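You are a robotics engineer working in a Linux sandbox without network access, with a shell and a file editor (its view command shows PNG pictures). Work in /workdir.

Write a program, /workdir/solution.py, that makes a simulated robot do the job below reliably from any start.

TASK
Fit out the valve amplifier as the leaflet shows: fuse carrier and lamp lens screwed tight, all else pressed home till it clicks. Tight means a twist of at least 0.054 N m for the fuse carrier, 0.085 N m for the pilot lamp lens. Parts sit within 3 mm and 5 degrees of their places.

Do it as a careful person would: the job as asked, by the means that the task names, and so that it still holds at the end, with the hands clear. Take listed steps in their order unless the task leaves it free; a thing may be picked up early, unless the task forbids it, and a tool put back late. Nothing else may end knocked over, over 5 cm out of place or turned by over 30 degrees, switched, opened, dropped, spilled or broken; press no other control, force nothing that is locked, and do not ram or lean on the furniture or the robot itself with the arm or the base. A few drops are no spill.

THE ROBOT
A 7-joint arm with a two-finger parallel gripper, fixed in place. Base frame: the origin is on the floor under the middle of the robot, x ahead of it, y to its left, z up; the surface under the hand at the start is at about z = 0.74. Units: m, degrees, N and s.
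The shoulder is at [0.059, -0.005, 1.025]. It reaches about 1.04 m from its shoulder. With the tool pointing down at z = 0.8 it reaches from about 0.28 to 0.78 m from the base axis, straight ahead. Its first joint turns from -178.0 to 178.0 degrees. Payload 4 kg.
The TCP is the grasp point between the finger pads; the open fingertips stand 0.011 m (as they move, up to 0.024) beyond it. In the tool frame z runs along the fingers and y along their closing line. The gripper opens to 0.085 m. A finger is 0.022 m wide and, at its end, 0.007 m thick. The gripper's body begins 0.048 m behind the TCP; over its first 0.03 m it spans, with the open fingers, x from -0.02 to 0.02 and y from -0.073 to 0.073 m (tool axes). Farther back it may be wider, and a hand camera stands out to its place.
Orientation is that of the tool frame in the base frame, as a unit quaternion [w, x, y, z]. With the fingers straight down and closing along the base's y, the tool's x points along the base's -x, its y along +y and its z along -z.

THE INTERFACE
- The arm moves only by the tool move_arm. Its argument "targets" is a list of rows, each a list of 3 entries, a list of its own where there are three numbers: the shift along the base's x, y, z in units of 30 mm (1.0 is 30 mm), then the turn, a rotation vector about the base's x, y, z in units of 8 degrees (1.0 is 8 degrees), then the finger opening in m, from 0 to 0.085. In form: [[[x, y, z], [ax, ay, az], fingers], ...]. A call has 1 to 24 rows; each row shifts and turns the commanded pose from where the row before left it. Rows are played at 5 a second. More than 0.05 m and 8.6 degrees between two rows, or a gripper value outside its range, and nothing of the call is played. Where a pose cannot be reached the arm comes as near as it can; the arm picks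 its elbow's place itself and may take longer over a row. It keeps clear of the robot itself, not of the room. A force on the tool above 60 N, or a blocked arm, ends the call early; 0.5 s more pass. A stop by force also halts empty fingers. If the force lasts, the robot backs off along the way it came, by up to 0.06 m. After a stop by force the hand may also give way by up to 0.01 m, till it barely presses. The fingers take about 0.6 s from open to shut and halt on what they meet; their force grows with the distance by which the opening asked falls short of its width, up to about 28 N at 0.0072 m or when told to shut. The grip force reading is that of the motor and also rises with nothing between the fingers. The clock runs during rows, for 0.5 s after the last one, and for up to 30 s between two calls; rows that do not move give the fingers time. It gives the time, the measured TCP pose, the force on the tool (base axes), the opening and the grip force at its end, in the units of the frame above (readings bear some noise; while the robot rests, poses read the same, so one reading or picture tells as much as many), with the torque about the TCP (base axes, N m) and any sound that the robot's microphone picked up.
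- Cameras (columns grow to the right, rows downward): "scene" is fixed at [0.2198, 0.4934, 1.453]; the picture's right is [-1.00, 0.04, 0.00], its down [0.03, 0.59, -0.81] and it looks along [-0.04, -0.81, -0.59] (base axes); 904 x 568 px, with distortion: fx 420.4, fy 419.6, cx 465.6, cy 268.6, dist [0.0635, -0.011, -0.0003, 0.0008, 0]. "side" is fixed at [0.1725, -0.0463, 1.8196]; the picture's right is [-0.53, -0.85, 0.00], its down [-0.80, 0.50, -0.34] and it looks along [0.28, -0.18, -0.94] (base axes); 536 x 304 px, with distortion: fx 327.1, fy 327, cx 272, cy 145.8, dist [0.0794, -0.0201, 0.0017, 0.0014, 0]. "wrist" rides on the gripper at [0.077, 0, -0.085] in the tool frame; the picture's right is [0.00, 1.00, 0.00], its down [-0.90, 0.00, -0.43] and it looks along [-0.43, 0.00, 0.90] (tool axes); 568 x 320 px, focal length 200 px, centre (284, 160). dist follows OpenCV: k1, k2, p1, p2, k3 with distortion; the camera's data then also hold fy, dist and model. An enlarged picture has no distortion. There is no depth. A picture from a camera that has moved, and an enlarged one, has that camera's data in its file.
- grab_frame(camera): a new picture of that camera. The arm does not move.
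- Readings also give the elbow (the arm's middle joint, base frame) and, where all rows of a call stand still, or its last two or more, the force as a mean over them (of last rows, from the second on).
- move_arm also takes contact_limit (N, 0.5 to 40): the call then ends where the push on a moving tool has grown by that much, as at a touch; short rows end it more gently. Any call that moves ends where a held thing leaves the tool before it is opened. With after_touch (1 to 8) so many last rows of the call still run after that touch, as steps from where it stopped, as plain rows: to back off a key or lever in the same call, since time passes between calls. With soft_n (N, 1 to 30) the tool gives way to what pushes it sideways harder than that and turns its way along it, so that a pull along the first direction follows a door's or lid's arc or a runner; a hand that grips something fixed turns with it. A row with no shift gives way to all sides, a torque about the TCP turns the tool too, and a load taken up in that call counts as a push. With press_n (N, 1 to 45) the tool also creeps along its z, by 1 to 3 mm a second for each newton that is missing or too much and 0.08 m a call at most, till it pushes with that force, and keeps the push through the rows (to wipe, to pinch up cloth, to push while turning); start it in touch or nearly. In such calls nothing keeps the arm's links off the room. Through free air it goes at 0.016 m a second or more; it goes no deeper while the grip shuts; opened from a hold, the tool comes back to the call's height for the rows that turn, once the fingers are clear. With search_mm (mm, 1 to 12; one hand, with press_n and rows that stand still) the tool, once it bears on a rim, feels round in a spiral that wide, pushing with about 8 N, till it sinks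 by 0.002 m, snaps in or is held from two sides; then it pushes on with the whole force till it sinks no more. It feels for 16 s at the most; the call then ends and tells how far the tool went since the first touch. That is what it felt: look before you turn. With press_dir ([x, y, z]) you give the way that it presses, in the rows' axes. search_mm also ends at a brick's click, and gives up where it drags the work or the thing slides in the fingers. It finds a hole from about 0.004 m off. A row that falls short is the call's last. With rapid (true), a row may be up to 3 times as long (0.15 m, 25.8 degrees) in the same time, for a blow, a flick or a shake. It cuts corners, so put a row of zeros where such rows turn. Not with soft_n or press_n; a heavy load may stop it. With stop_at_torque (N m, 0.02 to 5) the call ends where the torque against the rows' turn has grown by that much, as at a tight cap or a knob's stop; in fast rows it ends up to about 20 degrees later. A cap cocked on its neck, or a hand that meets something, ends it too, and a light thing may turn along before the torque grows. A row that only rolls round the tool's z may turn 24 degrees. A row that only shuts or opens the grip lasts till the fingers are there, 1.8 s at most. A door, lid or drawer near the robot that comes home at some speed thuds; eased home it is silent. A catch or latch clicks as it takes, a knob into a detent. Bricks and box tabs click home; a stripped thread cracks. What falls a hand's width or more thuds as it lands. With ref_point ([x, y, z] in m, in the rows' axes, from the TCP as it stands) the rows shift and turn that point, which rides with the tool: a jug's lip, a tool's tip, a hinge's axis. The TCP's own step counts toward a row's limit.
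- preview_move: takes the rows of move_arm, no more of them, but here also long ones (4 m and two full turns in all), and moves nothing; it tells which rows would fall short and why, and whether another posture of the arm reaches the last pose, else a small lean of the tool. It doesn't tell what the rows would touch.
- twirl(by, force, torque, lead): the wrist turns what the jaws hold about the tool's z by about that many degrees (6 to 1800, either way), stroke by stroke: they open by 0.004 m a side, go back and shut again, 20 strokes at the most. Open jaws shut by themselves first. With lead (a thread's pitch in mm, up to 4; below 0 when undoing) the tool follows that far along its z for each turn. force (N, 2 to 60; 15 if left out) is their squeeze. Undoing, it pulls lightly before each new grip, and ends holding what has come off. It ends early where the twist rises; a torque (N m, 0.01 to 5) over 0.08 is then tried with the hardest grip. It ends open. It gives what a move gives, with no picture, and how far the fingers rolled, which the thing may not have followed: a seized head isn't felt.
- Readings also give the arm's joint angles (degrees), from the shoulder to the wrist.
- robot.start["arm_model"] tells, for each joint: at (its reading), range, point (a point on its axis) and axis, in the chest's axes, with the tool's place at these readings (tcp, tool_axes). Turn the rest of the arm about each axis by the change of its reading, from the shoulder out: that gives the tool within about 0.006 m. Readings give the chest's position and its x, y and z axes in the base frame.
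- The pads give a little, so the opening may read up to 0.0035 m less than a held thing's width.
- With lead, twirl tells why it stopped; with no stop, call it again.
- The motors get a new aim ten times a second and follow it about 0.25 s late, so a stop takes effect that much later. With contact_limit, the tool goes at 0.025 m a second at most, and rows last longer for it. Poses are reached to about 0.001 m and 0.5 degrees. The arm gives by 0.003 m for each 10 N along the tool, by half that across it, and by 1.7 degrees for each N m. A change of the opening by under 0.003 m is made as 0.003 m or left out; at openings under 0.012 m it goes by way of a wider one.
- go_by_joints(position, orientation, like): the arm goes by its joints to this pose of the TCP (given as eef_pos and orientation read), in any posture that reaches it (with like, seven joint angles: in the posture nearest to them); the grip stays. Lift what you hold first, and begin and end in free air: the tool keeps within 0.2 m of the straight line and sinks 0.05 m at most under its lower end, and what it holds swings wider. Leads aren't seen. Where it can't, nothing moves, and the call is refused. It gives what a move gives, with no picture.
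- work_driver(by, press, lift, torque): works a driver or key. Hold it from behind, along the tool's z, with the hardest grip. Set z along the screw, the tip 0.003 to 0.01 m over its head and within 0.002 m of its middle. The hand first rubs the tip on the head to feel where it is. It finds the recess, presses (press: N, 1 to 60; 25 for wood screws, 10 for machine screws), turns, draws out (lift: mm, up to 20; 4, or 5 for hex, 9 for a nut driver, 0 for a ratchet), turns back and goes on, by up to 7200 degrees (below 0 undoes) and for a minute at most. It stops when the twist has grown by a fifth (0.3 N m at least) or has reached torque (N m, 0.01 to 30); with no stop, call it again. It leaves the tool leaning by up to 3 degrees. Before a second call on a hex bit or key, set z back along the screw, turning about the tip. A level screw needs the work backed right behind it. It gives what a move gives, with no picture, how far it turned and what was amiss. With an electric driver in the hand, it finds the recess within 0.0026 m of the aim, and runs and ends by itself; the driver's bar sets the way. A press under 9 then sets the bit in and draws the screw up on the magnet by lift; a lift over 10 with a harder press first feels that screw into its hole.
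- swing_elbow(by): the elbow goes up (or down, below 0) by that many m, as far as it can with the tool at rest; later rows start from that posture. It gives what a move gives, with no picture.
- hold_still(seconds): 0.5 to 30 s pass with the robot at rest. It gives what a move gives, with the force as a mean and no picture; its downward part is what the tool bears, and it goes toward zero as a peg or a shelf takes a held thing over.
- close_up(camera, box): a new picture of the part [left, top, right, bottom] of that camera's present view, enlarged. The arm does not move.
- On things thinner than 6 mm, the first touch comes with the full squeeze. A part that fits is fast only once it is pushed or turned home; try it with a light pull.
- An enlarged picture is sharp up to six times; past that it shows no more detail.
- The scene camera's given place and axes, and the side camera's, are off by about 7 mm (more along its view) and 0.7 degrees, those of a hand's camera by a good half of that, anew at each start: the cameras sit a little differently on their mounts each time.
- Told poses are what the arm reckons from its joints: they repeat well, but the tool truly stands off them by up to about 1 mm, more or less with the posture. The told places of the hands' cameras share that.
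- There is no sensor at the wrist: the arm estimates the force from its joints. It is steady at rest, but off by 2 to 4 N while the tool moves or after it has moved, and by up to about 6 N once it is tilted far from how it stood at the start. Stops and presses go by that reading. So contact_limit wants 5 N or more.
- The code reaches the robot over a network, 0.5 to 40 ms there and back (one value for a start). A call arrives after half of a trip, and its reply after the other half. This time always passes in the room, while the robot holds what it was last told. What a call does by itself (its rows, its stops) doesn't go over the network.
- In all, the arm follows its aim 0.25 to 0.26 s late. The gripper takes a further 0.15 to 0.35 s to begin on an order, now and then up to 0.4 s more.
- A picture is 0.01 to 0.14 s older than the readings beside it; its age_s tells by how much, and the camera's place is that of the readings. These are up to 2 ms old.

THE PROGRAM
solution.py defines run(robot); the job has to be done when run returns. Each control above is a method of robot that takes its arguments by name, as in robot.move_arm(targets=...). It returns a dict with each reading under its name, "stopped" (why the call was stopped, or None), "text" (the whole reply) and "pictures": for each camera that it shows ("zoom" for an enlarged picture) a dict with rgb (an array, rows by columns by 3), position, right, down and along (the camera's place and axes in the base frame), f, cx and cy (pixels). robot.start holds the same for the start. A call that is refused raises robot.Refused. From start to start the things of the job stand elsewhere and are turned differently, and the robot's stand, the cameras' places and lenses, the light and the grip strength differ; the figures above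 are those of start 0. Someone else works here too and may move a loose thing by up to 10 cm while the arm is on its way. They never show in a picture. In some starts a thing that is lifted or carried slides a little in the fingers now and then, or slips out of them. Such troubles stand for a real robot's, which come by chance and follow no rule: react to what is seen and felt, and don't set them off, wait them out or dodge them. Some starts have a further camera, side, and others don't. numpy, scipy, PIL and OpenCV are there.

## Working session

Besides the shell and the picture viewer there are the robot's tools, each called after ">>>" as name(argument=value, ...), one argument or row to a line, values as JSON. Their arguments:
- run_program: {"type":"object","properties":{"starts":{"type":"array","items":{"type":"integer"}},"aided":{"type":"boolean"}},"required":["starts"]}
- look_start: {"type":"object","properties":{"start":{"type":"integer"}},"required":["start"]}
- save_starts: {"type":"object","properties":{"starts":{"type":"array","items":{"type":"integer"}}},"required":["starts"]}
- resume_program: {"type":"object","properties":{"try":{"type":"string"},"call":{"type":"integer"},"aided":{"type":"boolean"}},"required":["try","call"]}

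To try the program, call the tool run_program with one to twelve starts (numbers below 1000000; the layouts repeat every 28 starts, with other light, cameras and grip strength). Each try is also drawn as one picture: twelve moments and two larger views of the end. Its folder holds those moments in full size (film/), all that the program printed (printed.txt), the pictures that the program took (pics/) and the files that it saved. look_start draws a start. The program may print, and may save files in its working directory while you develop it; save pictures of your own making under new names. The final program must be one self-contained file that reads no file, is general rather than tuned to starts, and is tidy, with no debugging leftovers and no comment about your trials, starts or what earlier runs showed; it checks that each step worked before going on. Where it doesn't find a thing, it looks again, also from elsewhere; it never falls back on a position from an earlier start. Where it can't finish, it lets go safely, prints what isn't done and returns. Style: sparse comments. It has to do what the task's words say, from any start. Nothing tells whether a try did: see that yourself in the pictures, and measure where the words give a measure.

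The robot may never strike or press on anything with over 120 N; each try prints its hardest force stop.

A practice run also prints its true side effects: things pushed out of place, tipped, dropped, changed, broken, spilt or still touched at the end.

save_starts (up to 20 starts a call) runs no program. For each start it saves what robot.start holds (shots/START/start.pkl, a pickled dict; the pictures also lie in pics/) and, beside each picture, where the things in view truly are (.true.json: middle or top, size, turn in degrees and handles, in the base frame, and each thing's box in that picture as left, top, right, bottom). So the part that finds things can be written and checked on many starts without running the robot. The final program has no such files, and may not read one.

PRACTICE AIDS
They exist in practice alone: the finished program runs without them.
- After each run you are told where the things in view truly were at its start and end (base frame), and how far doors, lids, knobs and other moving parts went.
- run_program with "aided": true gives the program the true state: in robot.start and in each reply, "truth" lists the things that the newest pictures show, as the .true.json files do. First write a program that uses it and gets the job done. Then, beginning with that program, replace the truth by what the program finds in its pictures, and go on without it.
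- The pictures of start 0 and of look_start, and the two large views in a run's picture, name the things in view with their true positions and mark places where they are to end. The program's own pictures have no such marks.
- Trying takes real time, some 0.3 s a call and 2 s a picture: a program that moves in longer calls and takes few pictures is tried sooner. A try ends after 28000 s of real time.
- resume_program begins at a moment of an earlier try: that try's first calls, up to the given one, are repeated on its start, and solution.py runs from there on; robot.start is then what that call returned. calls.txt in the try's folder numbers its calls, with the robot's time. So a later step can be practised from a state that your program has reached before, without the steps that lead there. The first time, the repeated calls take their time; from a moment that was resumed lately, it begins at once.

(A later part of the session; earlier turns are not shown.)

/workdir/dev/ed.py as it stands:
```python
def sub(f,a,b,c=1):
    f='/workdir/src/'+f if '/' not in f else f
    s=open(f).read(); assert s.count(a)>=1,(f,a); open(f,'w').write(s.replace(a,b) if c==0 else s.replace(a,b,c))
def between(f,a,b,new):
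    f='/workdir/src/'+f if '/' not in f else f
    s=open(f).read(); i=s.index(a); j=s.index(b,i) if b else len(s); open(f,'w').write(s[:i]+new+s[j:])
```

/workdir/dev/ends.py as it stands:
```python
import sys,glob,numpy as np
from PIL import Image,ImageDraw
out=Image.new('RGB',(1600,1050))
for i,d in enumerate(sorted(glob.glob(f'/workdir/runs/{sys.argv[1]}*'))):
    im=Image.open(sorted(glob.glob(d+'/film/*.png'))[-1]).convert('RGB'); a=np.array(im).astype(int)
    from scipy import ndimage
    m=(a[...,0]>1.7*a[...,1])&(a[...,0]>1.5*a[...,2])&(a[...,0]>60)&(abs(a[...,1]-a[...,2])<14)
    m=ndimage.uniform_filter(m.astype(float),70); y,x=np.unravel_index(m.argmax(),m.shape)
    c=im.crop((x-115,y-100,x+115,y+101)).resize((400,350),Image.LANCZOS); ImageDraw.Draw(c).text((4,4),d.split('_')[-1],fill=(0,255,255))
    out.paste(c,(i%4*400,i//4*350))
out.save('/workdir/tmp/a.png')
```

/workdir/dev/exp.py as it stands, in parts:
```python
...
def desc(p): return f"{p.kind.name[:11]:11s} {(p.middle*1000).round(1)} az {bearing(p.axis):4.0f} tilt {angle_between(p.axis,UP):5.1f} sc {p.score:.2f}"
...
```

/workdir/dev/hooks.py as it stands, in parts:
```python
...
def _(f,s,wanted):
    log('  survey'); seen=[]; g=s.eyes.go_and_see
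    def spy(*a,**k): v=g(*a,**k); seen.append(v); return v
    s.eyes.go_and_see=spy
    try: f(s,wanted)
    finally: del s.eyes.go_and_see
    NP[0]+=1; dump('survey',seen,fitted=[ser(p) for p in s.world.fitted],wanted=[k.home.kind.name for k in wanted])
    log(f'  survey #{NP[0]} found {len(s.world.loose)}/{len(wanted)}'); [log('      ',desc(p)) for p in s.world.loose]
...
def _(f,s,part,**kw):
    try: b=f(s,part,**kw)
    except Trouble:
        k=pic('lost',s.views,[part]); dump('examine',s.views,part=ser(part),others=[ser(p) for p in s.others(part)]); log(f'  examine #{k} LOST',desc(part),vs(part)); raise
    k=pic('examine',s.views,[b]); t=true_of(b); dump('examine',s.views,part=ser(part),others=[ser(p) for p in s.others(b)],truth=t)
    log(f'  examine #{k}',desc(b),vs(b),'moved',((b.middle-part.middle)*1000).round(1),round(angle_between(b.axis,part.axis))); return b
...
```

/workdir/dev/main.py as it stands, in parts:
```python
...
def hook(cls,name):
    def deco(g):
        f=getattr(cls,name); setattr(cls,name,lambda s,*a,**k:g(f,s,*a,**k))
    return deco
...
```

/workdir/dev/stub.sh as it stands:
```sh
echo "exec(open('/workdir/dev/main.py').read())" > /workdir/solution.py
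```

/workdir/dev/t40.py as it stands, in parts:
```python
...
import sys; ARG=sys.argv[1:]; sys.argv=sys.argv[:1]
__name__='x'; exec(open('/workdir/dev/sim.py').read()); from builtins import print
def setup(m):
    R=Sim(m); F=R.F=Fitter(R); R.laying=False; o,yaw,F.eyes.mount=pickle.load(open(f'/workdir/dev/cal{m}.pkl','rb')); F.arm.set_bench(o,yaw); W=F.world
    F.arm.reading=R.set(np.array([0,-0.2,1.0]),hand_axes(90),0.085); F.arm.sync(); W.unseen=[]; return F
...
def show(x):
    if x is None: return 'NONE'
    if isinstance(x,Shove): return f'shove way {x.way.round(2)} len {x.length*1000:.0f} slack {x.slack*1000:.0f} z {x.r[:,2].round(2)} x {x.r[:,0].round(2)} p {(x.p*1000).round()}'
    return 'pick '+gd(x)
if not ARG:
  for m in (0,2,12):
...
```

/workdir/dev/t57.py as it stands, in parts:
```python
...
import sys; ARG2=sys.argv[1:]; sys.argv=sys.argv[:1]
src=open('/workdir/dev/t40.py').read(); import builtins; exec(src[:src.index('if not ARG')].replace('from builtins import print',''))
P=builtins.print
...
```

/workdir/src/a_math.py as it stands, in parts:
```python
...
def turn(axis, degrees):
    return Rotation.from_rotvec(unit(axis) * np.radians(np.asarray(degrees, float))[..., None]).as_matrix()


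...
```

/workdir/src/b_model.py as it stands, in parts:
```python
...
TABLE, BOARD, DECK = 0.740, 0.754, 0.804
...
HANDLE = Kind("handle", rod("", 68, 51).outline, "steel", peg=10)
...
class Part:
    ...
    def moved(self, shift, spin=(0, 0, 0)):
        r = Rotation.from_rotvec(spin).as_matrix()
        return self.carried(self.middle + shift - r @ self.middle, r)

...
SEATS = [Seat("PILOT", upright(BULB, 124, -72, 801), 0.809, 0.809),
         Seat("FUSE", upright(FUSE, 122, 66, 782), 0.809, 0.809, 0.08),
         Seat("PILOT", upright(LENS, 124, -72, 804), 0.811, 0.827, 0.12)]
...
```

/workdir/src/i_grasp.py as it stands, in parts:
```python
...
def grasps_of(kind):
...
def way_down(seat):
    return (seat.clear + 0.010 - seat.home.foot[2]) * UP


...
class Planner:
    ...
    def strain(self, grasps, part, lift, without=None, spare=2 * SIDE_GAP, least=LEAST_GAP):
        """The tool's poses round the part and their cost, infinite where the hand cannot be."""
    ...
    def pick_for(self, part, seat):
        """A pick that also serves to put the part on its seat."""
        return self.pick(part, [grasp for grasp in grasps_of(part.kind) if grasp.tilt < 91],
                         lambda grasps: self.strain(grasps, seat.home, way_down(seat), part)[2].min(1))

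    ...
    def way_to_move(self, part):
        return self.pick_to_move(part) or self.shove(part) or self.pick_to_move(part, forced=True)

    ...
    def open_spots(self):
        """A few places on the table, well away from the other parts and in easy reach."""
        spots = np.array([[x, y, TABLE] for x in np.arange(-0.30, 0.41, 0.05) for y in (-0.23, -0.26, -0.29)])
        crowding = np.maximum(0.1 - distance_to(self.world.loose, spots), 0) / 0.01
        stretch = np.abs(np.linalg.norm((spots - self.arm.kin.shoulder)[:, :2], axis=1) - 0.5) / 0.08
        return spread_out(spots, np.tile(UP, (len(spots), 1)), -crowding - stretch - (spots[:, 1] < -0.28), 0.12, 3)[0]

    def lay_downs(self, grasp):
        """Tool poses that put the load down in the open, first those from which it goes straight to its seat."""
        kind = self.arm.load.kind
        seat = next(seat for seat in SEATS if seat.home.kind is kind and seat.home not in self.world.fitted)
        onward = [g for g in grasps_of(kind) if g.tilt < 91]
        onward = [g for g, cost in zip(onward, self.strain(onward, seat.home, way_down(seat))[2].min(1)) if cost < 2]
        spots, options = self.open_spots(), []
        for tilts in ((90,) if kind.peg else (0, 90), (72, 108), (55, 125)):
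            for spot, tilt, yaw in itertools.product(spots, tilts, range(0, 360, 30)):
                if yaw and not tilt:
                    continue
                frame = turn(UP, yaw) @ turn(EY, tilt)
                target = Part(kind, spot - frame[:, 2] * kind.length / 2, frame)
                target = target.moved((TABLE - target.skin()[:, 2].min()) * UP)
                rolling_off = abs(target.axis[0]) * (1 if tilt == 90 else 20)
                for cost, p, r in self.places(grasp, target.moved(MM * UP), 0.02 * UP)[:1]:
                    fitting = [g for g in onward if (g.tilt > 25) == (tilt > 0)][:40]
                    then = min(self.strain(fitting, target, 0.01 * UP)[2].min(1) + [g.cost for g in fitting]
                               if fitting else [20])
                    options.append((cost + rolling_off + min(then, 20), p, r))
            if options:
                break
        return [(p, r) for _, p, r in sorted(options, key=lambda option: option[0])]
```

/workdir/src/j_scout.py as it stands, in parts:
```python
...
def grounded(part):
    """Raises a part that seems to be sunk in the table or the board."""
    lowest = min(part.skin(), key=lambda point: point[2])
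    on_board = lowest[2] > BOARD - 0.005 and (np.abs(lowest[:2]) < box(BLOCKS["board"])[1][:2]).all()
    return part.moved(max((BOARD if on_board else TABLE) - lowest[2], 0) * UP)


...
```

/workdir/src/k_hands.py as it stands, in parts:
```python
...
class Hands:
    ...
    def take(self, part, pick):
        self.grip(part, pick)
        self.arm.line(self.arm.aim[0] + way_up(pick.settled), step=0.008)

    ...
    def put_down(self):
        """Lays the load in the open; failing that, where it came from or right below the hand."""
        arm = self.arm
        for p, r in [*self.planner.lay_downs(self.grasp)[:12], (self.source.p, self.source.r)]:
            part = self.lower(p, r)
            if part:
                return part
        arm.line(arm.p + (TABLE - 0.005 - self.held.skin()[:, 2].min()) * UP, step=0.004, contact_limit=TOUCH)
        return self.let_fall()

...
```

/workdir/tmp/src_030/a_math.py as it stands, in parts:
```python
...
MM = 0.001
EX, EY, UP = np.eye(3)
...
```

```bash
cd /workdir && python3 - <<'EOF'
exec(open('dev/ed.py').read())
between('/workdir/dev/hooks.py',"PLAN={","\n@hook(Hands,'take')\ndef _(f,s,part,pick):\n    f(s","PLAN={0:('seat',35,-1,10),1:('seat',25,1,6),2:('seat',30,1,8),4:('take',60,1,4),6:('seat',-35,-1,8),8:('take',25,-1,12),9:('take',-30,1,8),10:('seat',-20,1,10),12:('seat',-50,1,6),13:('seat',-25,1,6)}")
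EOF
grep -n PLAN dev/hooks.py | cut -c1-80; sh dev/stub.sh
```

```text
65:PLAN={0:('seat',35,-1,10),1:('seat',25,1,6),2:('seat',30,1,8),4:('take',60,1,
68:    f(s,part,pick); k=PLAN[which(SPY)]
72:    b=f(s,*a); k=PLAN[which(SPY)]
```

>>> run_program(
  starts=[1,12,13,0,2,4,6,8,9,10],
  aided=true,
)

```text
start 1: the program ran to its end; ended at 611 s after 275 calls; force stops 0; side effects: none; picture: runs/034_start1/film.png
truly, at the start (base frame, m): valve shield middle [0.728, 0.081, 0.754], turned -147.0 degrees; small valve middle [0.812, -0.027, 0.79], turned -135.0 degrees; valve shield middle [0.764, 0.02, 0.784], turned -135.0 degrees; small valve middle [0.765, -0.074, 0.79], turned -135.0 degrees; fluted knob middle [0.16, -0.467, 0.749], turned -43.0 degrees; valve shield middle [0.55, 0.016, 0.754], turned 139.0 degrees; black-based power valve middle [0.954, -0.08, 0.755], turned 29.0 degrees; black-based power valve middle [0.676, -0.141, 0.77], turned 132.0 degrees; small valve middle [0.718, -0.12, 0.79], turned -135.0 degrees; brown-based rectifier valve middle [0.571, -0.069, 0.758], turned 153.0 degrees; fuse carrier middle [0.342, -0.653, 0.778], turned -135.0 degrees; pilot bulb middle [0.299, -0.61, 0.788], turned -135.0 degrees; fluted knob middle [0.239, -0.419, 0.749], turned -71.0 degrees; pilot lamp lens middle [0.344, -0.426, 0.769], turned 41.0 degrees; fluted knob middle [0.264, -0.394, 0.75], turned 14.0 degrees; fluted knob middle [0.33, -0.337, 0.749], turned -35.0 degrees
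truly, at the end (base frame, m): valve shield middle [0.728, 0.081, 0.754], turned -147.0 degrees; small valve middle [0.812, -0.027, 0.79], turned -135.0 degrees; valve shield middle [0.764, 0.02, 0.784], turned -135.0 degrees; small valve middle [0.765, -0.074, 0.79], turned -135.0 degrees; fluted knob middle [0.16, -0.467, 0.749], turned -43.0 degrees; valve shield middle [0.55, 0.016, 0.754], turned 139.0 degrees; black-based power valve middle [0.954, -0.08, 0.755], turned 29.0 degrees; black-based power valve middle [0.674, -0.143, 0.769], turned -151.0 degrees; small valve middle [0.718, -0.12, 0.79], turned -135.0 degrees; brown-based rectifier valve middle [0.571, -0.069, 0.758], turned 153.0 degrees; fuse carrier middle [0.342, -0.653, 0.778], turned -135.0 degrees; pilot bulb middle [0.299, -0.61, 0.788], turned -135.0 degrees; fluted knob middle [0.239, -0.419, 0.749], turned -71.0 degrees; pilot lamp lens middle [0.344, -0.426, 0.769], turned 41.0 degrees; fluted knob middle [0.264, -0.394, 0.75], turned 14.0 degrees; fluted knob middle [0.33, -0.337, 0.749], turned -35.0 degrees
17 open; {'handle, left grommets: (test drop)': 1, 'handle, left grommets: no grasp suits the handle': 1}

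start 12: the program ran to its end; ended at 428 s after 187 calls; force stops 0; side effects: none; picture: runs/034_start12/film.png
truly, at the start (base frame, m): valve shield middle [0.6, -0.144, 0.784], turned -135.0 degrees; small valve middle [0.741, -0.098, 0.79], turned -135.0 degrees; valve shield middle [0.584, -0.013, 0.754], turned -31.0 degrees; small valve middle [0.694, -0.144, 0.79], turned -135.0 degrees; fluted knob middle [0.303, -0.518, 0.763], turned -4.0 degrees; valve shield middle [0.518, -0.121, 0.754], turned 171.0 degrees; black-based power valve middle [0.791, -0.147, 0.797], turned -135.0 degrees; black-based power valve middle [0.76, -0.353, 0.77], turned 140.0 degrees; small valve middle [0.648, -0.191, 0.79], turned -135.0 degrees; brown-based rectifier valve middle [0.928, -0.112, 0.758], turned -3.0 degrees; fuse carrier middle [0.207, -0.76, 0.749], turned -74.0 degrees; pilot bulb middle [0.228, -0.681, 0.788], turned -135.0 degrees; fluted knob middle [0.052, -0.571, 0.749], turned -92.0 degrees; pilot lamp lens middle [0.113, -0.559, 0.752], turned 35.0 degrees; fluted knob middle [0.142, -0.496, 0.749], turned -68.0 degrees; fluted knob middle [0.217, -0.381, 0.749], turned -108.0 degrees
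truly, at the end (base frame, m): valve shield middle [0.6, -0.144, 0.784], turned -135.0 degrees; small valve middle [0.741, -0.098, 0.79], turned -135.0 degrees; valve shield middle [0.584, -0.013, 0.754], turned -31.0 degrees; small valve middle [0.694, -0.144, 0.79], turned -135.0 degrees; fluted knob middle [0.303, -0.518, 0.763], turned -4.0 degrees; valve shield middle [0.518, -0.121, 0.754], turned 171.0 degrees; black-based power valve middle [0.791, -0.147, 0.797], turned -135.0 degrees; black-based power valve middle [0.758, -0.355, 0.769], turned -143.0 degrees; small valve middle [0.648, -0.191, 0.79], turned -135.0 degrees; brown-based rectifier valve middle [0.928, -0.112, 0.758], turned -3.0 degrees; fuse carrier middle [0.207, -0.76, 0.749], turned -74.0 degrees; pilot bulb middle [0.228, -0.681, 0.788], turned -135.0 degrees; fluted knob middle [0.052, -0.571, 0.749], turned -92.0 degrees; pilot lamp lens middle [0.113, -0.559, 0.752], turned 35.0 degrees; fluted knob middle [0.142, -0.496, 0.749], turned -68.0 degrees; fluted knob middle [0.217, -0.381, 0.749], turned -108.0 degrees
17 open; {'handle, left grommets: (test drop)': 1, 'handle, left grommets: it does not stand in its seat': 1}

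start 13: the program ran to its end; ended at 309 s after 134 calls; force stops 0; side effects: none; picture: runs/034_start13/film.png
truly, at the start (base frame, m): valve shield middle [0.123, 0.619, 0.754], turned 150.0 degrees; small valve middle [0.168, 0.741, 0.79], turned -45.0 degrees; valve shield middle [0.07, 0.606, 0.754], turned -139.0 degrees; small valve middle [0.215, 0.694, 0.79], turned -45.0 degrees; fluted knob middle [0.517, 0.163, 0.749], turned -74.0 degrees; valve shield middle [0.052, 0.693, 0.754], turned -110.0 degrees; black-based power valve middle [0.369, 0.711, 0.769], turned 169.0 degrees; black-based power valve middle [0.409, 0.755, 0.769], turned -169.0 degrees; small valve middle [0.262, 0.648, 0.79], turned -45.0 degrees; brown-based rectifier valve middle [0.216, 0.518, 0.762], turned 166.0 degrees; fuse carrier middle [0.816, 0.202, 0.749], turned -4.0 degrees; pilot bulb middle [0.752, 0.229, 0.788], turned -45.0 degrees; fluted knob middle [0.488, 0.202, 0.749], turned -114.0 degrees; pilot lamp lens middle [0.53, 0.22, 0.755], turned -35.0 degrees; fluted knob middle [0.593, 0.119, 0.749], turned -78.0 degrees; fluted knob middle [0.63, 0.059, 0.749], turned -104.0 degrees
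truly, at the end (base frame, m): valve shield middle [0.123, 0.619, 0.754], turned 150.0 degrees; small valve middle [0.168, 0.741, 0.79], turned -45.0 degrees; valve shield middle [0.07, 0.606, 0.754], turned -139.0 degrees; small valve middle [0.215, 0.694, 0.79], turned -45.0 degrees; fluted knob middle [0.517, 0.163, 0.749], turned -74.0 degrees; valve shield middle [0.052, 0.693, 0.754], turned -110.0 degrees; black-based power valve middle [0.369, 0.711, 0.769], turned 169.0 degrees; black-based power valve middle [0.409, 0.755, 0.769], turned -169.0 degrees; small valve middle [0.262, 0.648, 0.79], turned -45.0 degrees; brown-based rectifier valve middle [0.217, 0.517, 0.761], turned 168.0 degrees; fuse carrier middle [0.816, 0.202, 0.749], turned -4.0 degrees; pilot bulb middle [0.752, 0.229, 0.788], turned -45.0 degrees; fluted knob middle [0.488, 0.202, 0.749], turned -114.0 degrees; pilot lamp lens middle [0.53, 0.22, 0.755], turned -35.0 degrees; fluted knob middle [0.593, 0.119, 0.749], turned -78.0 degrees; fluted knob middle [0.63, 0.059, 0.749], turned -104.0 degrees
17 open; {'handle, left grommets: (test drop)': 1}

start 0: the program ran to its end; ended at 367 s after 162 calls; force stops 0; side effects: none; picture: runs/034_start0/film.png
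truly, at the start (base frame, m): valve shield middle [0.677, 0.015, 0.754], turned 132.0 degrees; small valve middle [0.812, -0.027, 0.79], turned -135.0 degrees; valve shield middle [0.629, -0.002, 0.754], turned 106.0 degrees; small valve middle [0.765, -0.074, 0.79], turned -135.0 degrees; fluted knob middle [0.349, -0.325, 0.749], turned 139.0 degrees; valve shield middle [0.819, 0.045, 0.763], turned 70.0 degrees; black-based power valve middle [0.823, -0.266, 0.769], turned -118.0 degrees; black-based power valve middle [0.778, -0.226, 0.769], turned -56.0 degrees; small valve middle [0.718, -0.12, 0.79], turned -135.0 degrees; brown-based rectifier valve middle [0.815, -0.123, 0.804], turned -135.0 degrees; fuse carrier middle [0.273, -0.652, 0.756], turned -41.0 degrees; pilot bulb middle [0.299, -0.61, 0.788], turned -135.0 degrees; fluted knob middle [0.169, -0.487, 0.749], turned -92.0 degrees; pilot lamp lens middle [0.214, -0.525, 0.769], turned -135.0 degrees; fluted knob middle [0.147, -0.557, 0.749], turned 1.0 degrees; fluted knob middle [0.238, -0.409, 0.749], turned -51.0 degrees
truly, at the end (base frame, m): valve shield middle [0.677, 0.015, 0.754], turned 132.0 degrees; small valve middle [0.812, -0.027, 0.79], turned -135.0 degrees; valve shield middle [0.629, -0.002, 0.754], turned 106.0 degrees; small valve middle [0.765, -0.074, 0.79], turned -135.0 degrees; fluted knob middle [0.349, -0.325, 0.749], turned 139.0 degrees; valve shield middle [0.819, 0.045, 0.763], turned 70.0 degrees; black-based power valve middle [0.824, -0.266, 0.769], turned -118.0 degrees; black-based power valve middle [0.787, -0.224, 0.769], turned -41.0 degrees; small valve middle [0.719, -0.119, 0.79], turned -135.0 degrees; brown-based rectifier valve middle [0.815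, -0.123, 0.804], turned -135.0 degrees; fuse carrier middle [0.273, -0.652, 0.756], turned -41.0 degrees; pilot bulb middle [0.299, -0.61, 0.788], turned -135.0 degrees; fluted knob middle [0.169, -0.487, 0.749], turned -92.0 degrees; pilot lamp lens middle [0.214, -0.525, 0.769], turned -135.0 degrees; fluted knob middle [0.147, -0.557, 0.749], turned 1.0 degrees; fluted knob middle [0.238, -0.409, 0.749], turned -51.0 degrees
17 open; {'handle, left grommets: (test drop)': 1}

start 2: the program ran to its end; ended at 312 s after 135 calls; force stops 0; side effects: none; picture: runs/034_start2/film.png
truly, at the start (base frame, m): valve shield middle [0.214, 0.6, 0.784], turned -45.0 degrees; small valve middle [0.168, 0.741, 0.79], turned -45.0 degrees; valve shield middle [0.146, 0.531, 0.754], turned -89.0 degrees; small valve middle [0.215, 0.694, 0.79], turned -45.0 degrees; fluted knob middle [0.493, 0.243, 0.749], turned 156.0 degrees; valve shield middle [0.046, 0.644, 0.754], turned 104.0 degrees; black-based power valve middle [0.218, 0.791, 0.797], turned -45.0 degrees; black-based power valve middle [0.351, 0.673, 0.77], turned -133.0 degrees; small valve middle [0.262, 0.648, 0.79], turned -45.0 degrees; brown-based rectifier valve middle [0.264, 0.744, 0.804], turned -45.0 degrees; fuse carrier middle [0.77, 0.146, 0.749], turned -136.0 degrees; pilot bulb middle [0.752, 0.229, 0.788], turned -45.0 degrees; fluted knob middle [0.7, 0.075, 0.749], turned 47.0 degrees; pilot lamp lens middle [0.593, 0.13, 0.755], turned 89.0 degrees; fluted knob middle [0.55, 0.191, 0.749], turned -68.0 degrees; fluted knob middle [0.547, 0.272, 0.763], turned -109.0 degrees
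truly, at the end (base frame, m): valve shield middle [0.214, 0.6, 0.784], turned -45.0 degrees; small valve middle [0.168, 0.741, 0.79], turned -45.0 degrees; valve shield middle [0.146, 0.531, 0.754], turned -89.0 degrees; small valve middle [0.215, 0.694, 0.79], turned -45.0 degrees; fluted knob middle [0.493, 0.243, 0.749], turned 156.0 degrees; valve shield middle [0.046, 0.644, 0.754], turned 104.0 degrees; black-based power valve middle [0.218, 0.791, 0.797], turned -45.0 degrees; black-based power valve middle [0.353, 0.671, 0.769], turned -56.0 degrees; small valve middle [0.262, 0.648, 0.79], turned -45.0 degrees; brown-based rectifier valve middle [0.264, 0.744, 0.804], turned -45.0 degrees; fuse carrier middle [0.77, 0.146, 0.749], turned -136.0 degrees; pilot bulb middle [0.752, 0.229, 0.788], turned -45.0 degrees; fluted knob middle [0.7, 0.075, 0.749], turned 47.0 degrees; pilot lamp lens middle [0.593, 0.13, 0.755], turned 89.0 degrees; fluted knob middle [0.55, 0.191, 0.749], turned -68.0 degrees; fluted knob middle [0.547, 0.272, 0.763], turned -109.0 degrees
17 open; {'handle, right grommets: (test drop)': 1}

start 4: the program ran to its end; ended at 310 s after 137 calls; force stops 0; side effects: none; picture: runs/034_start4/film.png
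truly, at the start (base frame, m): valve shield middle [0.621, 0.023, 0.754], turned 120.0 degrees; small valve middle [0.812, -0.027, 0.79], turned -135.0 degrees; valve shield middle [0.67, 0.061, 0.754], turned 113.0 degrees; small valve middle [0.765, -0.074, 0.79], turned -135.0 degrees; fluted knob middle [0.206, -0.467, 0.749], turned -15.0 degrees; valve shield middle [0.642, -0.009, 0.754], turned 107.0 degrees; black-based power valve middle [1.002, -0.078, 0.755], turned 158.0 degrees; black-based power valve middle [0.677, -0.154, 0.77], turned 140.0 degrees; small valve middle [0.718, -0.12, 0.79], turned -135.0 degrees; brown-based rectifier valve middle [0.815, -0.123, 0.804], turned -135.0 degrees; fuse carrier middle [0.336, -0.743, 0.749], turned -110.0 degrees; pilot bulb middle [0.299, -0.61, 0.788], turned -135.0 degrees; fluted knob middle [0.276, -0.393, 0.749], turned -42.0 degrees; pilot lamp lens middle [0.197, -0.6, 0.755], turned -1.0 degrees; fluted knob middle [0.15, -0.549, 0.749], turned 152.0 degrees; fluted knob middle [0.346, -0.416, 0.763], turned 70.0 degrees
truly, at the end (base frame, m): valve shield middle [0.621, 0.023, 0.754], turned 120.0 degrees; small valve middle [0.812, -0.027, 0.79], turned -135.0 degrees; valve shield middle [0.67, 0.061, 0.754], turned 113.0 degrees; small valve middle [0.765, -0.074, 0.79], turned -135.0 degrees; fluted knob middle [0.206, -0.467, 0.749], turned -15.0 degrees; valve shield middle [0.642, -0.009, 0.754], turned 107.0 degrees; black-based power valve middle [1.002, -0.078, 0.755], turned 158.0 degrees; black-based power valve middle [0.676, -0.156, 0.769], turned -144.0 degrees; small valve middle [0.718, -0.12, 0.79], turned -135.0 degrees; brown-based rectifier valve middle [0.815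, -0.123, 0.804], turned -135.0 degrees; fuse carrier middle [0.336, -0.743, 0.749], turned -110.0 degrees; pilot bulb middle [0.299, -0.61, 0.788], turned -135.0 degrees; fluted knob middle [0.276, -0.393, 0.749], turned -42.0 degrees; pilot lamp lens middle [0.197, -0.6, 0.755], turned -1.0 degrees; fluted knob middle [0.15, -0.549, 0.749], turned 152.0 degrees; fluted knob middle [0.346, -0.416, 0.763], turned 70.0 degrees
17 open; {'handle, left grommets: (test drop)': 1}

start 6: the program ran to its end; ended at 314 s after 140 calls; force stops 0; side effects: none; picture: runs/034_start6/film.png
truly, at the start (base frame, m): valve shield middle [0.652, -0.071, 0.754], turned 77.0 degrees; small valve middle [0.812, -0.098, 0.79], turned -135.0 degrees; valve shield middle [0.682, -0.026, 0.754], turned 105.0 degrees; small valve middle [0.765, -0.144, 0.79], turned -135.0 degrees; fluted knob middle [0.36, -0.537, 0.763], turned 118.0 degrees; valve shield middle [0.718, -0.097, 0.784], turned -135.0 degrees; black-based power valve middle [0.607, -0.196, 0.769], turned -29.0 degrees; black-based power valve middle [0.775, -0.301, 0.769], turned -78.0 degrees; small valve middle [0.718, -0.191, 0.79], turned -135.0 degrees; brown-based rectifier valve middle [0.815, -0.194, 0.804], turned -135.0 degrees; fuse carrier middle [0.492, -0.664, 0.763], turned -91.0 degrees; pilot bulb middle [0.299, -0.681, 0.788], turned -135.0 degrees; fluted knob middle [0.193, -0.476, 0.749], turned -120.0 degrees; pilot lamp lens middle [0.25, -0.501, 0.755], turned 31.0 degrees; fluted knob middle [0.298, -0.395, 0.749], turned -149.0 degrees; fluted knob middle [0.229, -0.451, 0.749], turned 167.0 degrees
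truly, at the end (base frame, m): valve shield middle [0.652, -0.071, 0.754], turned 77.0 degrees; small valve middle [0.812, -0.098, 0.79], turned -135.0 degrees; valve shield middle [0.682, -0.026, 0.754], turned 105.0 degrees; small valve middle [0.765, -0.144, 0.79], turned -135.0 degrees; fluted knob middle [0.334, -0.524, 0.763], turned 142.0 degrees; valve shield middle [0.718, -0.097, 0.784], turned -135.0 degrees; black-based power valve middle [0.607, -0.196, 0.769], turned -29.0 degrees; black-based power valve middle [0.775, -0.301, 0.769], turned -78.0 degrees; small valve middle [0.718, -0.191, 0.79], turned -135.0 degrees; brown-based rectifier valve middle [0.815, -0.194, 0.804], turned -135.0 degrees; fuse carrier middle [0.492, -0.664, 0.763], turned -91.0 degrees; pilot bulb middle [0.299, -0.681, 0.788], turned -135.0 degrees; fluted knob middle [0.193, -0.476, 0.749], turned -120.0 degrees; pilot lamp lens middle [0.25, -0.501, 0.755], turned 31.0 degrees; fluted knob middle [0.298, -0.395, 0.749], turned -149.0 degrees; fluted knob middle [0.229, -0.451, 0.749], turned 167.0 degrees
17 open; {'handle, right grommets: (test drop)': 1}

start 8: the program ran to its end; ended at 351 s after 153 calls; force stops 0; side effects: none; picture: runs/034_start8/film.png
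truly, at the start (base frame, m): valve shield middle [0.713, 0.059, 0.754], turned -53.0 degrees; small valve middle [0.812, -0.027, 0.79], turned -135.0 degrees; valve shield middle [0.645, -0.011, 0.754], turned 12.0 degrees; small valve middle [0.765, -0.074, 0.79], turned -135.0 degrees; fluted knob middle [0.277, -0.382, 0.749], turned -64.0 degrees; valve shield middle [0.612, -0.023, 0.754], turned 179.0 degrees; black-based power valve middle [0.861, -0.076, 0.797], turned -135.0 degrees; black-based power valve middle [0.768, -0.17, 0.797], turned -135.0 degrees; small valve middle [0.718, -0.12, 0.79], turned -135.0 degrees; brown-based rectifier valve middle [0.815, -0.123, 0.804], turned -135.0 degrees; fuse carrier middle [0.32, -0.73, 0.749], turned -56.0 degrees; pilot bulb middle [0.299, -0.61, 0.788], turned -135.0 degrees; fluted knob middle [0.234, -0.457, 0.755], turned 142.0 degrees; pilot lamp lens middle [0.193, -0.603, 0.755], turned -74.0 degrees; fluted knob middle [0.343, -0.438, 0.763], turned 147.0 degrees; fluted knob middle [0.122, -0.487, 0.749], turned 23.0 degrees
truly, at the end (base frame, m): valve shield middle [0.713, 0.059, 0.754], turned -53.0 degrees; small valve middle [0.812, -0.027, 0.79], turned -135.0 degrees; valve shield middle [0.645, -0.011, 0.754], turned 12.0 degrees; small valve middle [0.765, -0.074, 0.79], turned -135.0 degrees; fluted knob middle [0.277, -0.382, 0.749], turned -64.0 degrees; valve shield middle [0.612, -0.023, 0.754], turned 179.0 degrees; black-based power valve middle [0.861, -0.076, 0.797], turned -135.0 degrees; black-based power valve middle [0.768, -0.17, 0.797], turned -135.0 degrees; small valve middle [0.718, -0.12, 0.79], turned -135.0 degrees; brown-based rectifier valve middle [0.815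, -0.123, 0.804], turned -135.0 degrees; fuse carrier middle [0.32, -0.73, 0.749], turned -56.0 degrees; pilot bulb middle [0.299, -0.61, 0.788], turned -135.0 degrees; fluted knob middle [0.234, -0.457, 0.755], turned 142.0 degrees; pilot lamp lens middle [0.193, -0.603, 0.755], turned -74.0 degrees; fluted knob middle [0.343, -0.438, 0.763], turned 147.0 degrees; fluted knob middle [0.122, -0.487, 0.749], turned 23.0 degrees
17 open; {'handle, left grommets: (test drop)': 1}

start 9: the program ran to its end; ended at 395 s after 177 calls; force stops 0; side effects: none; picture: runs/034_start9/film.png
truly, at the start (base frame, m): valve shield middle [0.629, -0.05, 0.754], turned 136.0 degrees; small valve middle [0.812, -0.027, 0.79], turned -135.0 degrees; valve shield middle [0.602, 0.014, 0.754], turned 140.0 degrees; small valve middle [0.765, -0.074, 0.79], turned -135.0 degrees; fluted knob middle [0.322, -0.291, 0.749], turned 2.0 degrees; valve shield middle [0.734, 0.107, 0.754], turned 45.0 degrees; black-based power valve middle [0.861, -0.076, 0.797], turned -135.0 degrees; black-based power valve middle [0.768, -0.17, 0.797], turned -135.0 degrees; small valve middle [0.718, -0.12, 0.79], turned -135.0 degrees; brown-based rectifier valve middle [0.815, -0.123, 0.804], turned -135.0 degrees; fuse carrier middle [0.252, -0.669, 0.749], turned 107.0 degrees; pilot bulb middle [0.299, -0.61, 0.788], turned -135.0 degrees; fluted knob middle [0.362, -0.451, 0.763], turned -43.0 degrees; pilot lamp lens middle [0.336, -0.392, 0.769], turned 30.0 degrees; fluted knob middle [0.157, -0.454, 0.749], turned 61.0 degrees; fluted knob middle [0.137, -0.519, 0.749], turned 143.0 degrees
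truly, at the end (base frame, m): valve shield middle [0.629, -0.05, 0.754], turned 136.0 degrees; small valve middle [0.812, -0.027, 0.79], turned -135.0 degrees; valve shield middle [0.602, 0.014, 0.754], turned 140.0 degrees; small valve middle [0.765, -0.074, 0.79], turned -135.0 degrees; fluted knob middle [0.322, -0.291, 0.749], turned 2.0 degrees; valve shield middle [0.734, 0.107, 0.754], turned 45.0 degrees; black-based power valve middle [0.861, -0.076, 0.797], turned -135.0 degrees; black-based power valve middle [0.768, -0.17, 0.797], turned -135.0 degrees; small valve middle [0.718, -0.12, 0.79], turned -135.0 degrees; brown-based rectifier valve middle [0.815, -0.123, 0.804], turned -135.0 degrees; fuse carrier middle [0.252, -0.669, 0.749], turned 107.0 degrees; pilot bulb middle [0.299, -0.61, 0.788], turned -135.0 degrees; fluted knob middle [0.362, -0.451, 0.763], turned -43.0 degrees; pilot lamp lens middle [0.336, -0.392, 0.769], turned 30.0 degrees; fluted knob middle [0.157, -0.454, 0.749], turned 61.0 degrees; fluted knob middle [0.137, -0.519, 0.749], turned 143.0 degrees
17 open; {'handle, left grommets: (test drop)': 1}

start 10: the program ran to its end; ended at 293 s after 139 calls; force stops 0; side effects: none; picture: runs/034_start10/film.png
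truly, at the start (base frame, m): valve shield middle [0.636, -0.108, 0.784], turned -135.0 degrees; small valve middle [0.776, -0.062, 0.79], turned -135.0 degrees; valve shield middle [0.656, 0.05, 0.754], turned -155.0 degrees; small valve middle [0.73, -0.109, 0.79], turned -135.0 degrees; fluted knob middle [0.207, -0.421, 0.749], turned 48.0 degrees; valve shield middle [0.581, -0.075, 0.754], turned 6.0 degrees; black-based power valve middle [0.678, -0.226, 0.791], turned 147.0 degrees; black-based power valve middle [0.744, -0.262, 0.769], turned -73.0 degrees; small valve middle [0.683, -0.156, 0.79], turned -135.0 degrees; brown-based rectifier valve middle [0.779, -0.158, 0.804], turned -135.0 degrees; fuse carrier middle [0.306, -0.688, 0.778], turned -135.0 degrees; pilot bulb middle [0.264, -0.646, 0.788], turned -135.0 degrees; fluted knob middle [0.088, -0.525, 0.749], turned 33.0 degrees; pilot lamp lens middle [0.122, -0.598, 0.755], turned -87.0 degrees; fluted knob middle [0.239, -0.45, 0.749], turned -159.0 degrees; fluted knob middle [0.164, -0.505, 0.749], turned 111.0 degrees
truly, at the end (base frame, m): valve shield middle [0.636, -0.108, 0.784], turned -135.0 degrees; small valve middle [0.776, -0.062, 0.79], turned -135.0 degrees; valve shield middle [0.656, 0.05, 0.754], turned -155.0 degrees; small valve middle [0.73, -0.109, 0.79], turned -135.0 degrees; fluted knob middle [0.207, -0.421, 0.749], turned 48.0 degrees; valve shield middle [0.581, -0.075, 0.754], turned 6.0 degrees; black-based power valve middle [0.678, -0.226, 0.791], turned 146.0 degrees; black-based power valve middle [0.744, -0.262, 0.769], turned -73.0 degrees; small valve middle [0.683, -0.156, 0.79], turned -135.0 degrees; brown-based rectifier valve middle [0.779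, -0.158, 0.804], turned -135.0 degrees; fuse carrier middle [0.306, -0.688, 0.778], turned -135.0 degrees; pilot bulb middle [0.264, -0.646, 0.788], turned -135.0 degrees; fluted knob middle [0.088, -0.525, 0.749], turned 33.0 degrees; pilot lamp lens middle [0.122, -0.598, 0.755], turned -87.0 degrees; fluted knob middle [0.239, -0.45, 0.749], turned -159.0 degrees; fluted knob middle [0.164, -0.505, 0.749], turned 111.0 degrees
17 open; {'handle, right grommets: (test drop)': 1}
```

```bash
cd /workdir && cp tmp/solution_030.py solution.py && for s in 1 12; do echo "=== $s"; grep -v '^    c' runs/034_start$s/log.txt | grep -v '^       \(shield\|small\|.*knob\|.*valve\|.*lens\|.*bulb\|fuse\|rect\)' | grep -v 'chassis\|confirm\|held' | cut -c1-130 | sed -n 7,42p; done; python3 dev/ends.py 034
```

```text
=== 1
  survey
  survey #4 found 19/19
       handle      [310.  20. 792.] az    0 tilt   0.0 sc 0.43
       handle      [-140.8   -6.6  811.3] az   51 tilt  90.9 sc 0.31
  examine #5 handle      [-140.8   -7.2  810.8] az   51 tilt  90.3 sc 0.21 no truth moved [ 0.1 -0.6 -0.5] 1
  take tilt  90 cam+ w 12 open 28 h 30 lean   2 cost 4.4 at [-177.7   17.6  833.2]
  put_down
  put at handle      [ -49.6 -229.1  745.6] az   90 tilt  89.7 sc 0.21
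  examine #7 handle      [ -51.3 -228.7  746.5] az   90 tilt  91.0 sc 0.20 no truth moved [-1.7  0.3  0.9] 1
  take tilt  90 cam- w 12 open 23 h 62 lean   1 cost 5.1 at [ -51.5 -199.9  767. ]
  put_down
  put at handle      [ -50.5 -229.9  745.8] az   90 tilt  89.8 sc 0.20
  examine #9 handle      [ -49.7 -231.3  747.8] az   89 tilt  89.6 sc 0.19 no truth moved [ 0.8 -1.4  2. ] 1
  take tilt  90 cam- w 12 open 28 h 62 lean   2 cost 4.5 at [ -50.1 -202.9  769. ]
  put_down
  put at handle      [ -50.  -229.8  748.1] az   90 tilt  89.9 sc 0.19
  examine #11 handle      [ -50.2 -230.7  746.9] az   90 tilt  91.5 sc 0.20 no truth moved [-0.2 -0.9 -1.2] 2
  take tilt  90 cam- w 12 open 23 h 62 lean   2 cost 5.1 at [ -50.1 -201.6  767.2]
  put_down
  put at handle      [ -49.5 -230.9  746.1] az   90 tilt  90.0 sc 0.20
  examine #13 handle      [ -49.6 -231.4  747. ] az   90 tilt  91.7 sc 0.19 no truth moved [-0.1 -0.5  1. ] 2
  take tilt  90 cam- w 12 open 23 h 62 lean   2 cost 5.1 at [ -49.6 -202.2  767.2]
  put_down
  put at handle      [ -49.6 -230.2  746. ] az   90 tilt  90.1 sc 0.19
  examine #15 handle      [ -49.6 -230.7  746.9] az   90 tilt  91.3 sc 0.21 no truth moved [-0.1 -0.5  1. ] 1
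  take tilt  90 cam- w 12 open 23 h 62 lean   1 cost 5.0 at [ -49.7 -201.7  767.3]
  put_down
  put at handle      [ -50.4 -231.   746. ] az   90 tilt  90.0 sc 0.21
  examine #17 handle      [ -50.7 -231.1  747. ] az   89 tilt  91.9 sc 0.19 no truth moved [-0.3 -0.1  1.1] 2
PRINT handle, left grommets: no grasp suits the handle
  examine #18 handle      [309.1  20.1 791.4] az   68 tilt   0.0 sc 0.25 no truth moved [-0.9  0.1 -0.6] 0
  take tilt   0 cam- w 12 open 28 h 55 lean   0 cost 0.0 at [309.1  20.1 836.4]
  hover [-166.   -0.  875.] lean 0 az 90
  done #21 no truth
== seat 18 handle right grommets call 240 sim 541 real 786
  examine #22 handle      [ -51.  -231.3  746.3] az   90 tilt  90.1 sc 0.23 no truth moved [-0.2 -0.2 -0.7] 2
=== 12
  survey
  survey #4 found 19/19
       handle      [310.  20. 792.] az    0 tilt   0.0 sc 0.43
       handle      [-188.8   -7.2  795.7] az  -93 tilt  75.2 sc 0.28
  examine #5 handle      [-189.2   -7.6  794.9] az  -94 tilt  72.8 sc 0.23 no truth moved [-0.3 -0.4 -0.8] 3
  take tilt  48 cam+ w 12 open 18 h 62 lean  61 cost 5.1 at [-208.6  -47.   815.1]
  hover [-182.3   -8.4  874.7] lean 48 az 104
  examine #8 handle      [-172.8   -4.7  837.3] az -130 tilt  10.5 sc 0.28 no truth moved [-6.9 -2.3 11.5] 9
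PRINT handle, left grommets: it does not stand in its seat
  examine #9 handle      [-172.6   -4.6  836.3] az -127 tilt  10.3 sc 0.23 no truth moved [ 0.2  0.1 -1. ] 1
  take tilt   0 cam- w 12 open 28 h 55 lean  10 cost 0.0 at [-177.4  -11.1  880.6]
  hover [-165.9    0.6  875.9] lean 0 az 90
  done #12 no truth
== seat 18 handle right grommets call 156 sim 377 real 636
  examine #13 handle      [310.   20.1 792. ] az  168 tilt   0.0 sc 0.24 no truth moved [ 0.   0.1 -0. ] 0
  take tilt   0 cam+ w 12 open 28 h 55 lean   0 cost 0.0 at [310.   20.1 837. ]
  hover [165.8   0.7 875.5] lean 0 az 90
  done #16 no truth
END sim 428 real 704 calls 187 cpu 125 wait {'go_by_joints': 4, 'move_arm': 385, 'close_up': 35, 'swing_elbow': 43}
```

View /workdir/tmp/a.png

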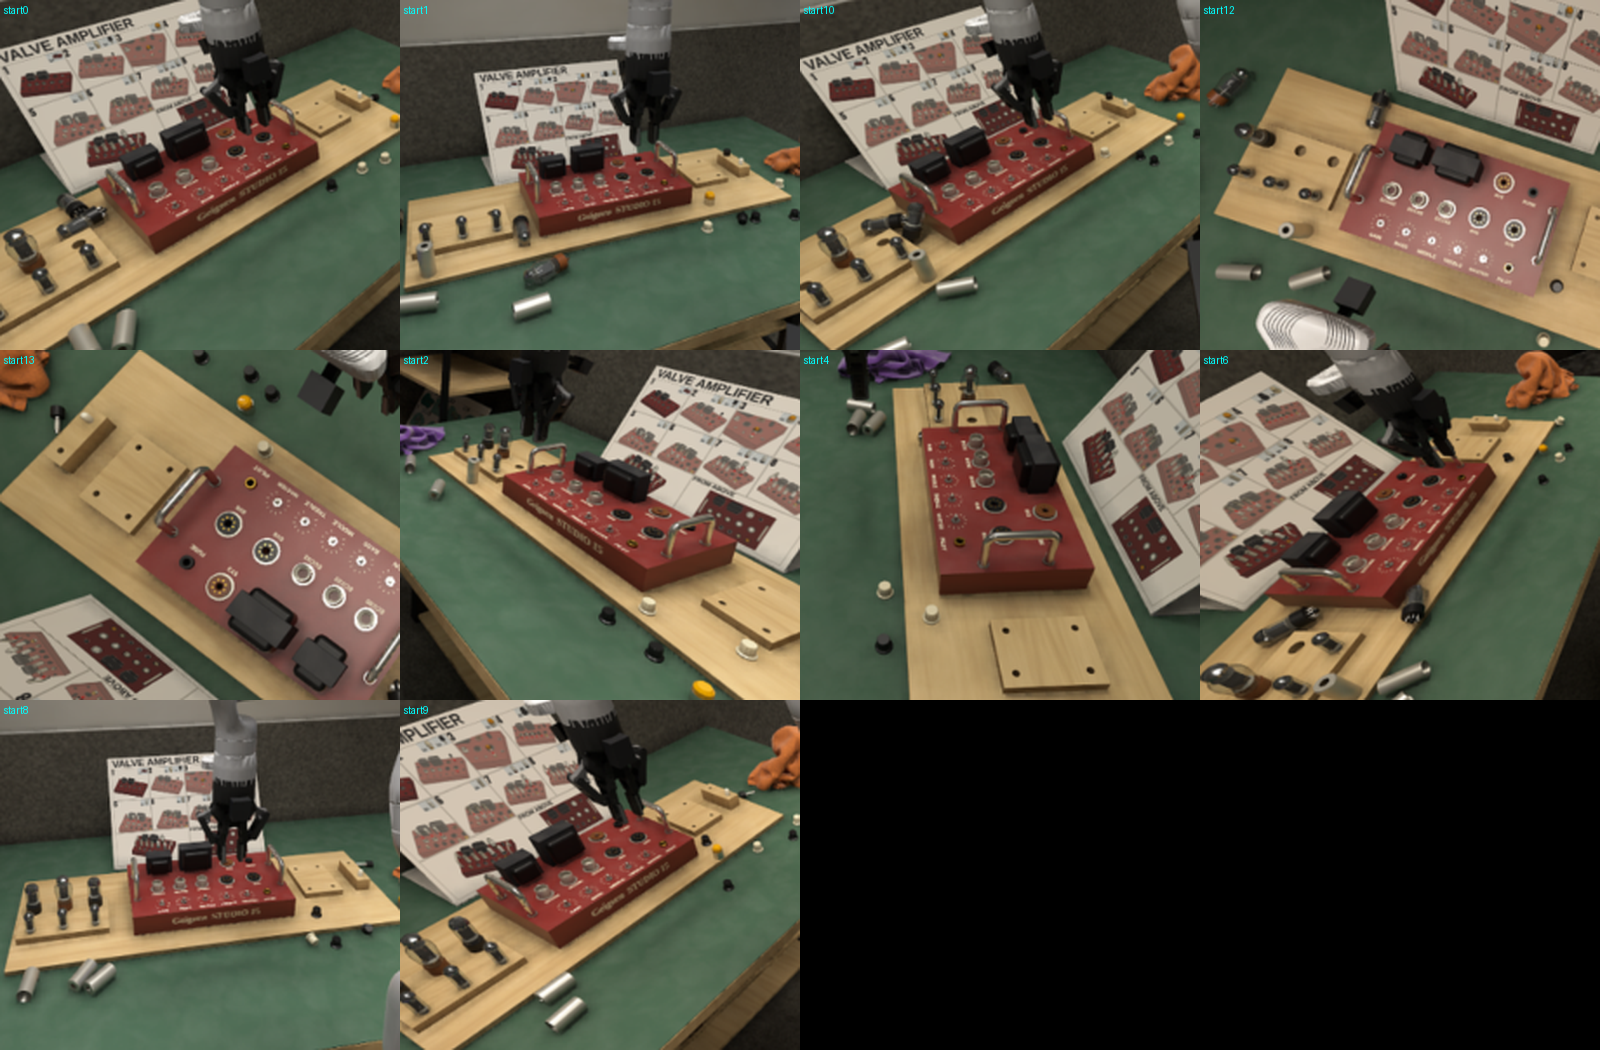

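```bash
cd /workdir && cat > dev/t60.py <<'EOF'
"""dry run: a lying handle is moved and then picked for each seat"""
import sys; ARG2=sys.argv[1:]; sys.argv=sys.argv[:1]
src=open('/workdir/dev/t40.py').read(); import builtins; exec(src[:src.index('if not ARG')].replace('from builtins import print',''))
P=builtins.print
for m in map(int,ARG2):
  for si in (17,18):
    F=setup(m); W=F.world; W.loose=[]; W.fitted=[s.home for s in SEATS[:si]]; F.open_seats=SEATS[si:]; seat=SEATS[si]; PL=F.planner
    on=[g for g in grasps_of(HANDLE) if g.tilt<91]; c=PL.strain(on,seat.home,way_down(seat))[2].min(1)
    T=np.array([g.tilt for g in on]); P(m,si,'onward',[(t,int((c[(T>t-7.5)&(T<=t+7.5)]<2).sum()),int((c[(T>t-7.5)&(T<=t+7.5)]<99).sum())) for t in (30,45,60,75,90)],end=' ')
    ok=[]
    for spot in PL.open_spots():
        row=''
        for yaw in range(0,360,30):
            fr=turn(UP,yaw)@turn(EY,90); b=Part(HANDLE,spot-fr[:,2]*HANDLE.length/2+0.006*UP,fr); W.loose=[b]
            row+='#' if PL.pick_for(b,seat) else '.'
        ok.append(row); W.loose=[]
    P(ok)
    fr=turn(UP,90)@turn(EY,90); b=Part(HANDLE,np.array([-0.05,-0.23,TABLE+0.006])-fr[:,2]*HANDLE.length/2,fr); W.loose=[b]; t=time.time()
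    F.hands.take(b,PL.way_to_move(b)); b=F.hands.put_down(); P('     ',desc(b)[11:-8],show(PL.pick_for(b,seat)),round(time.time()-t))
EOF
(OMP_NUM_THREADS=1 python3 dev/t60.py 1 6 > tmp/a.txt 2>&1 &  OMP_NUM_THREADS=1 python3 dev/t60.py 2 12 > tmp/b.txt 2>&1; wait); cat tmp/a.txt tmp/b.txt | cut -c1-170
```

```text
1 17 onward [(30, 38, 38), (45, 48, 48), (60, 20, 20), (75, 10, 10), (90, 10, 10)] ['#.###.#.####', '##########..', '...##...####']
       [ -50. -230.  746.] az   90 tilt  90.0 pick tilt  90 cam- w 12 open 23 lean  40 cost 6.4 1
1 18 onward [(30, 36, 36), (45, 52, 52), (60, 38, 38), (75, 20, 20), (90, 20, 20)] ['############', '#####.######', '#.#####.####']
       [ -50. -230.  746.] az   90 tilt  90.0 pick tilt  90 cam- w 12 open 23 lean  20 cost 5.8 1
6 17 onward [(30, 33, 33), (45, 48, 48), (60, 20, 20), (75, 10, 10), (90, 10, 10)] ['##########..', '..###..#####', '.#####.###..']
       [-150. -230.  746.] az   90 tilt  90.0 pick tilt  90 cam- w 12 open 23 lean  40 cost 6.4 1
6 18 onward [(30, 32, 32), (45, 40, 40), (60, 30, 30), (75, 20, 20), (90, 20, 20)] ['############', '############', '######.#####']
       [-150. -230.  746.] az   90 tilt  90.0 pick tilt  90 cam+ w 12 open 23 lean  20 cost 6.0 1
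2 17 onward [(30, 37, 37), (45, 48, 48), (60, 20, 20), (75, 10, 10), (90, 10, 10)] ['#####.####..', '#.###.#.####', '.#####.###..']
       [-200. -230.  746.] az   90 tilt  90.0 pick tilt  90 cam- w 12 open 23 lean  40 cost 6.4 1
2 18 onward [(30, 24, 24), (45, 40, 40), (60, 30, 30), (75, 20, 20), (90, 20, 20)] ['############', '############', '######.#####']
       [-200. -230.  746.] az   90 tilt  90.0 pick tilt  90 cam+ w 12 open 23 lean  20 cost 6.1 1
12 17 onward [(30, 41, 41), (45, 58, 58), (60, 30, 30), (75, 20, 20), (90, 10, 10)] ['#.#####.####', '####..####..', '.#####.###..']
       [-300. -230.  746.] az   90 tilt  90.0 pick tilt  90 cam- w 12 open 23 lean  40 cost 6.3 1
12 18 onward [(30, 32, 32), (45, 50, 50), (60, 30, 30), (75, 20, 20), (90, 20, 20)] ['############', '############', '############']
       [-300. -230.  746.] az   90 tilt  90.0 pick tilt  90 cam- w 12 open 23 lean  40 cost 6.3 1
```

```bash
cd /workdir && python3 - <<'EOF'
exec(open('dev/ed.py').read())
sub('i_grasp.py',"== (tilt > 0)][:40]","== (tilt > 0)][:400 if kind is HANDLE else 40]")
sub('k_hands.py','''        """Lays the load in the open; failing that, where it came from or right below the hand."""
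        arm = self.arm
        for p, r in [*self.planner.lay_downs(self.grasp)[:12], (self.source.p, self.source.r)]:
''','''        """Lays the load somewhere new in the open; failing that, where it came from or right below the hand."""
        arm, source = self.arm, self.source
        elsewhere = [(p, r) for p, r in self.planner.lay_downs(self.grasp)
                     if np.linalg.norm(p - source.p) > 0.015 or np.linalg.norm(r - source.r) > 0.4]
        for p, r in [*elsewhere[:12], (source.p, source.r)]:
''')
EOF
cat > dev/t60.py <<'EOF'
"""dry run: a lying handle is moved and then picked for each seat"""
import sys; ARG2=sys.argv[1:]; sys.argv=sys.argv[:1]
src=open('/workdir/dev/t40.py').read(); import builtins; exec(src[:src.index('if not ARG')].replace('from builtins import print',''))
P=builtins.print; rng=np.random.default_rng(0)
for m in map(int,ARG2):
  for si in (17,18):
    F=setup(m); W=F.world; W.loose=[]; W.fitted=[s.home for s in SEATS[:si]]; F.open_seats=SEATS[si:]; seat=SEATS[si]; PL=F.planner
    fr=turn(UP,90)@turn(EY,90); b=Part(HANDLE,np.array([-0.05,-0.23,TABLE+0.006])-fr[:,2]*HANDLE.length/2,fr); W.loose=[b]; t=time.time()
    F.hands.take(b,PL.way_to_move(b)); b=F.hands.put_down(); P(m,si,desc(b)[11:-8],show(PL.pick_for(b,seat)),round(time.time()-t),end=' ')
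    for k in range(12):
        c=grounded(b.moved(MM*rng.normal(size=3),0.025*rng.normal(size=3))); W.loose=[c]; P('#' if PL.pick_for(c,seat) else '.',end='')
    P()
EOF
(OMP_NUM_THREADS=1 python3 dev/t60.py 1 6 > tmp/a.txt 2>&1 &  OMP_NUM_THREADS=1 python3 dev/t60.py 2 12 > tmp/b.txt 2>&1; wait); cat tmp/a.txt tmp/b.txt | cut -c1-170
```

```text
1 17  [-200. -230.  746.] az   90 tilt  90.0 pick tilt  90 cam- w 12 open 23 lean  40 cost 6.4 1 ###########.
1 18  [-200. -230.  746.] az   90 tilt  90.0 pick tilt  90 cam- w 12 open 23 lean  20 cost 5.8 1 ############
6 17  [-150. -230.  746.] az   90 tilt  90.0 pick tilt  90 cam- w 12 open 23 lean  40 cost 6.4 1 ############
6 18  [-150. -230.  746.] az   90 tilt  90.0 pick tilt  90 cam+ w 12 open 23 lean  20 cost 6.0 1 ############
2 17  [-200. -230.  746.] az   90 tilt  90.0 pick tilt  90 cam- w 12 open 23 lean  40 cost 6.4 1 ###########.
2 18  [-200. -230.  746.] az   90 tilt  90.0 pick tilt  90 cam+ w 12 open 23 lean  20 cost 6.1 1 ############
12 17  [-300. -230.  746.] az   90 tilt  90.0 pick tilt  90 cam- w 12 open 23 lean  40 cost 6.3 1 ############
12 18  [-300. -230.  746.] az   90 tilt  90.0 pick tilt  90 cam- w 12 open 23 lean  40 cost 6.3 1 ############
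```

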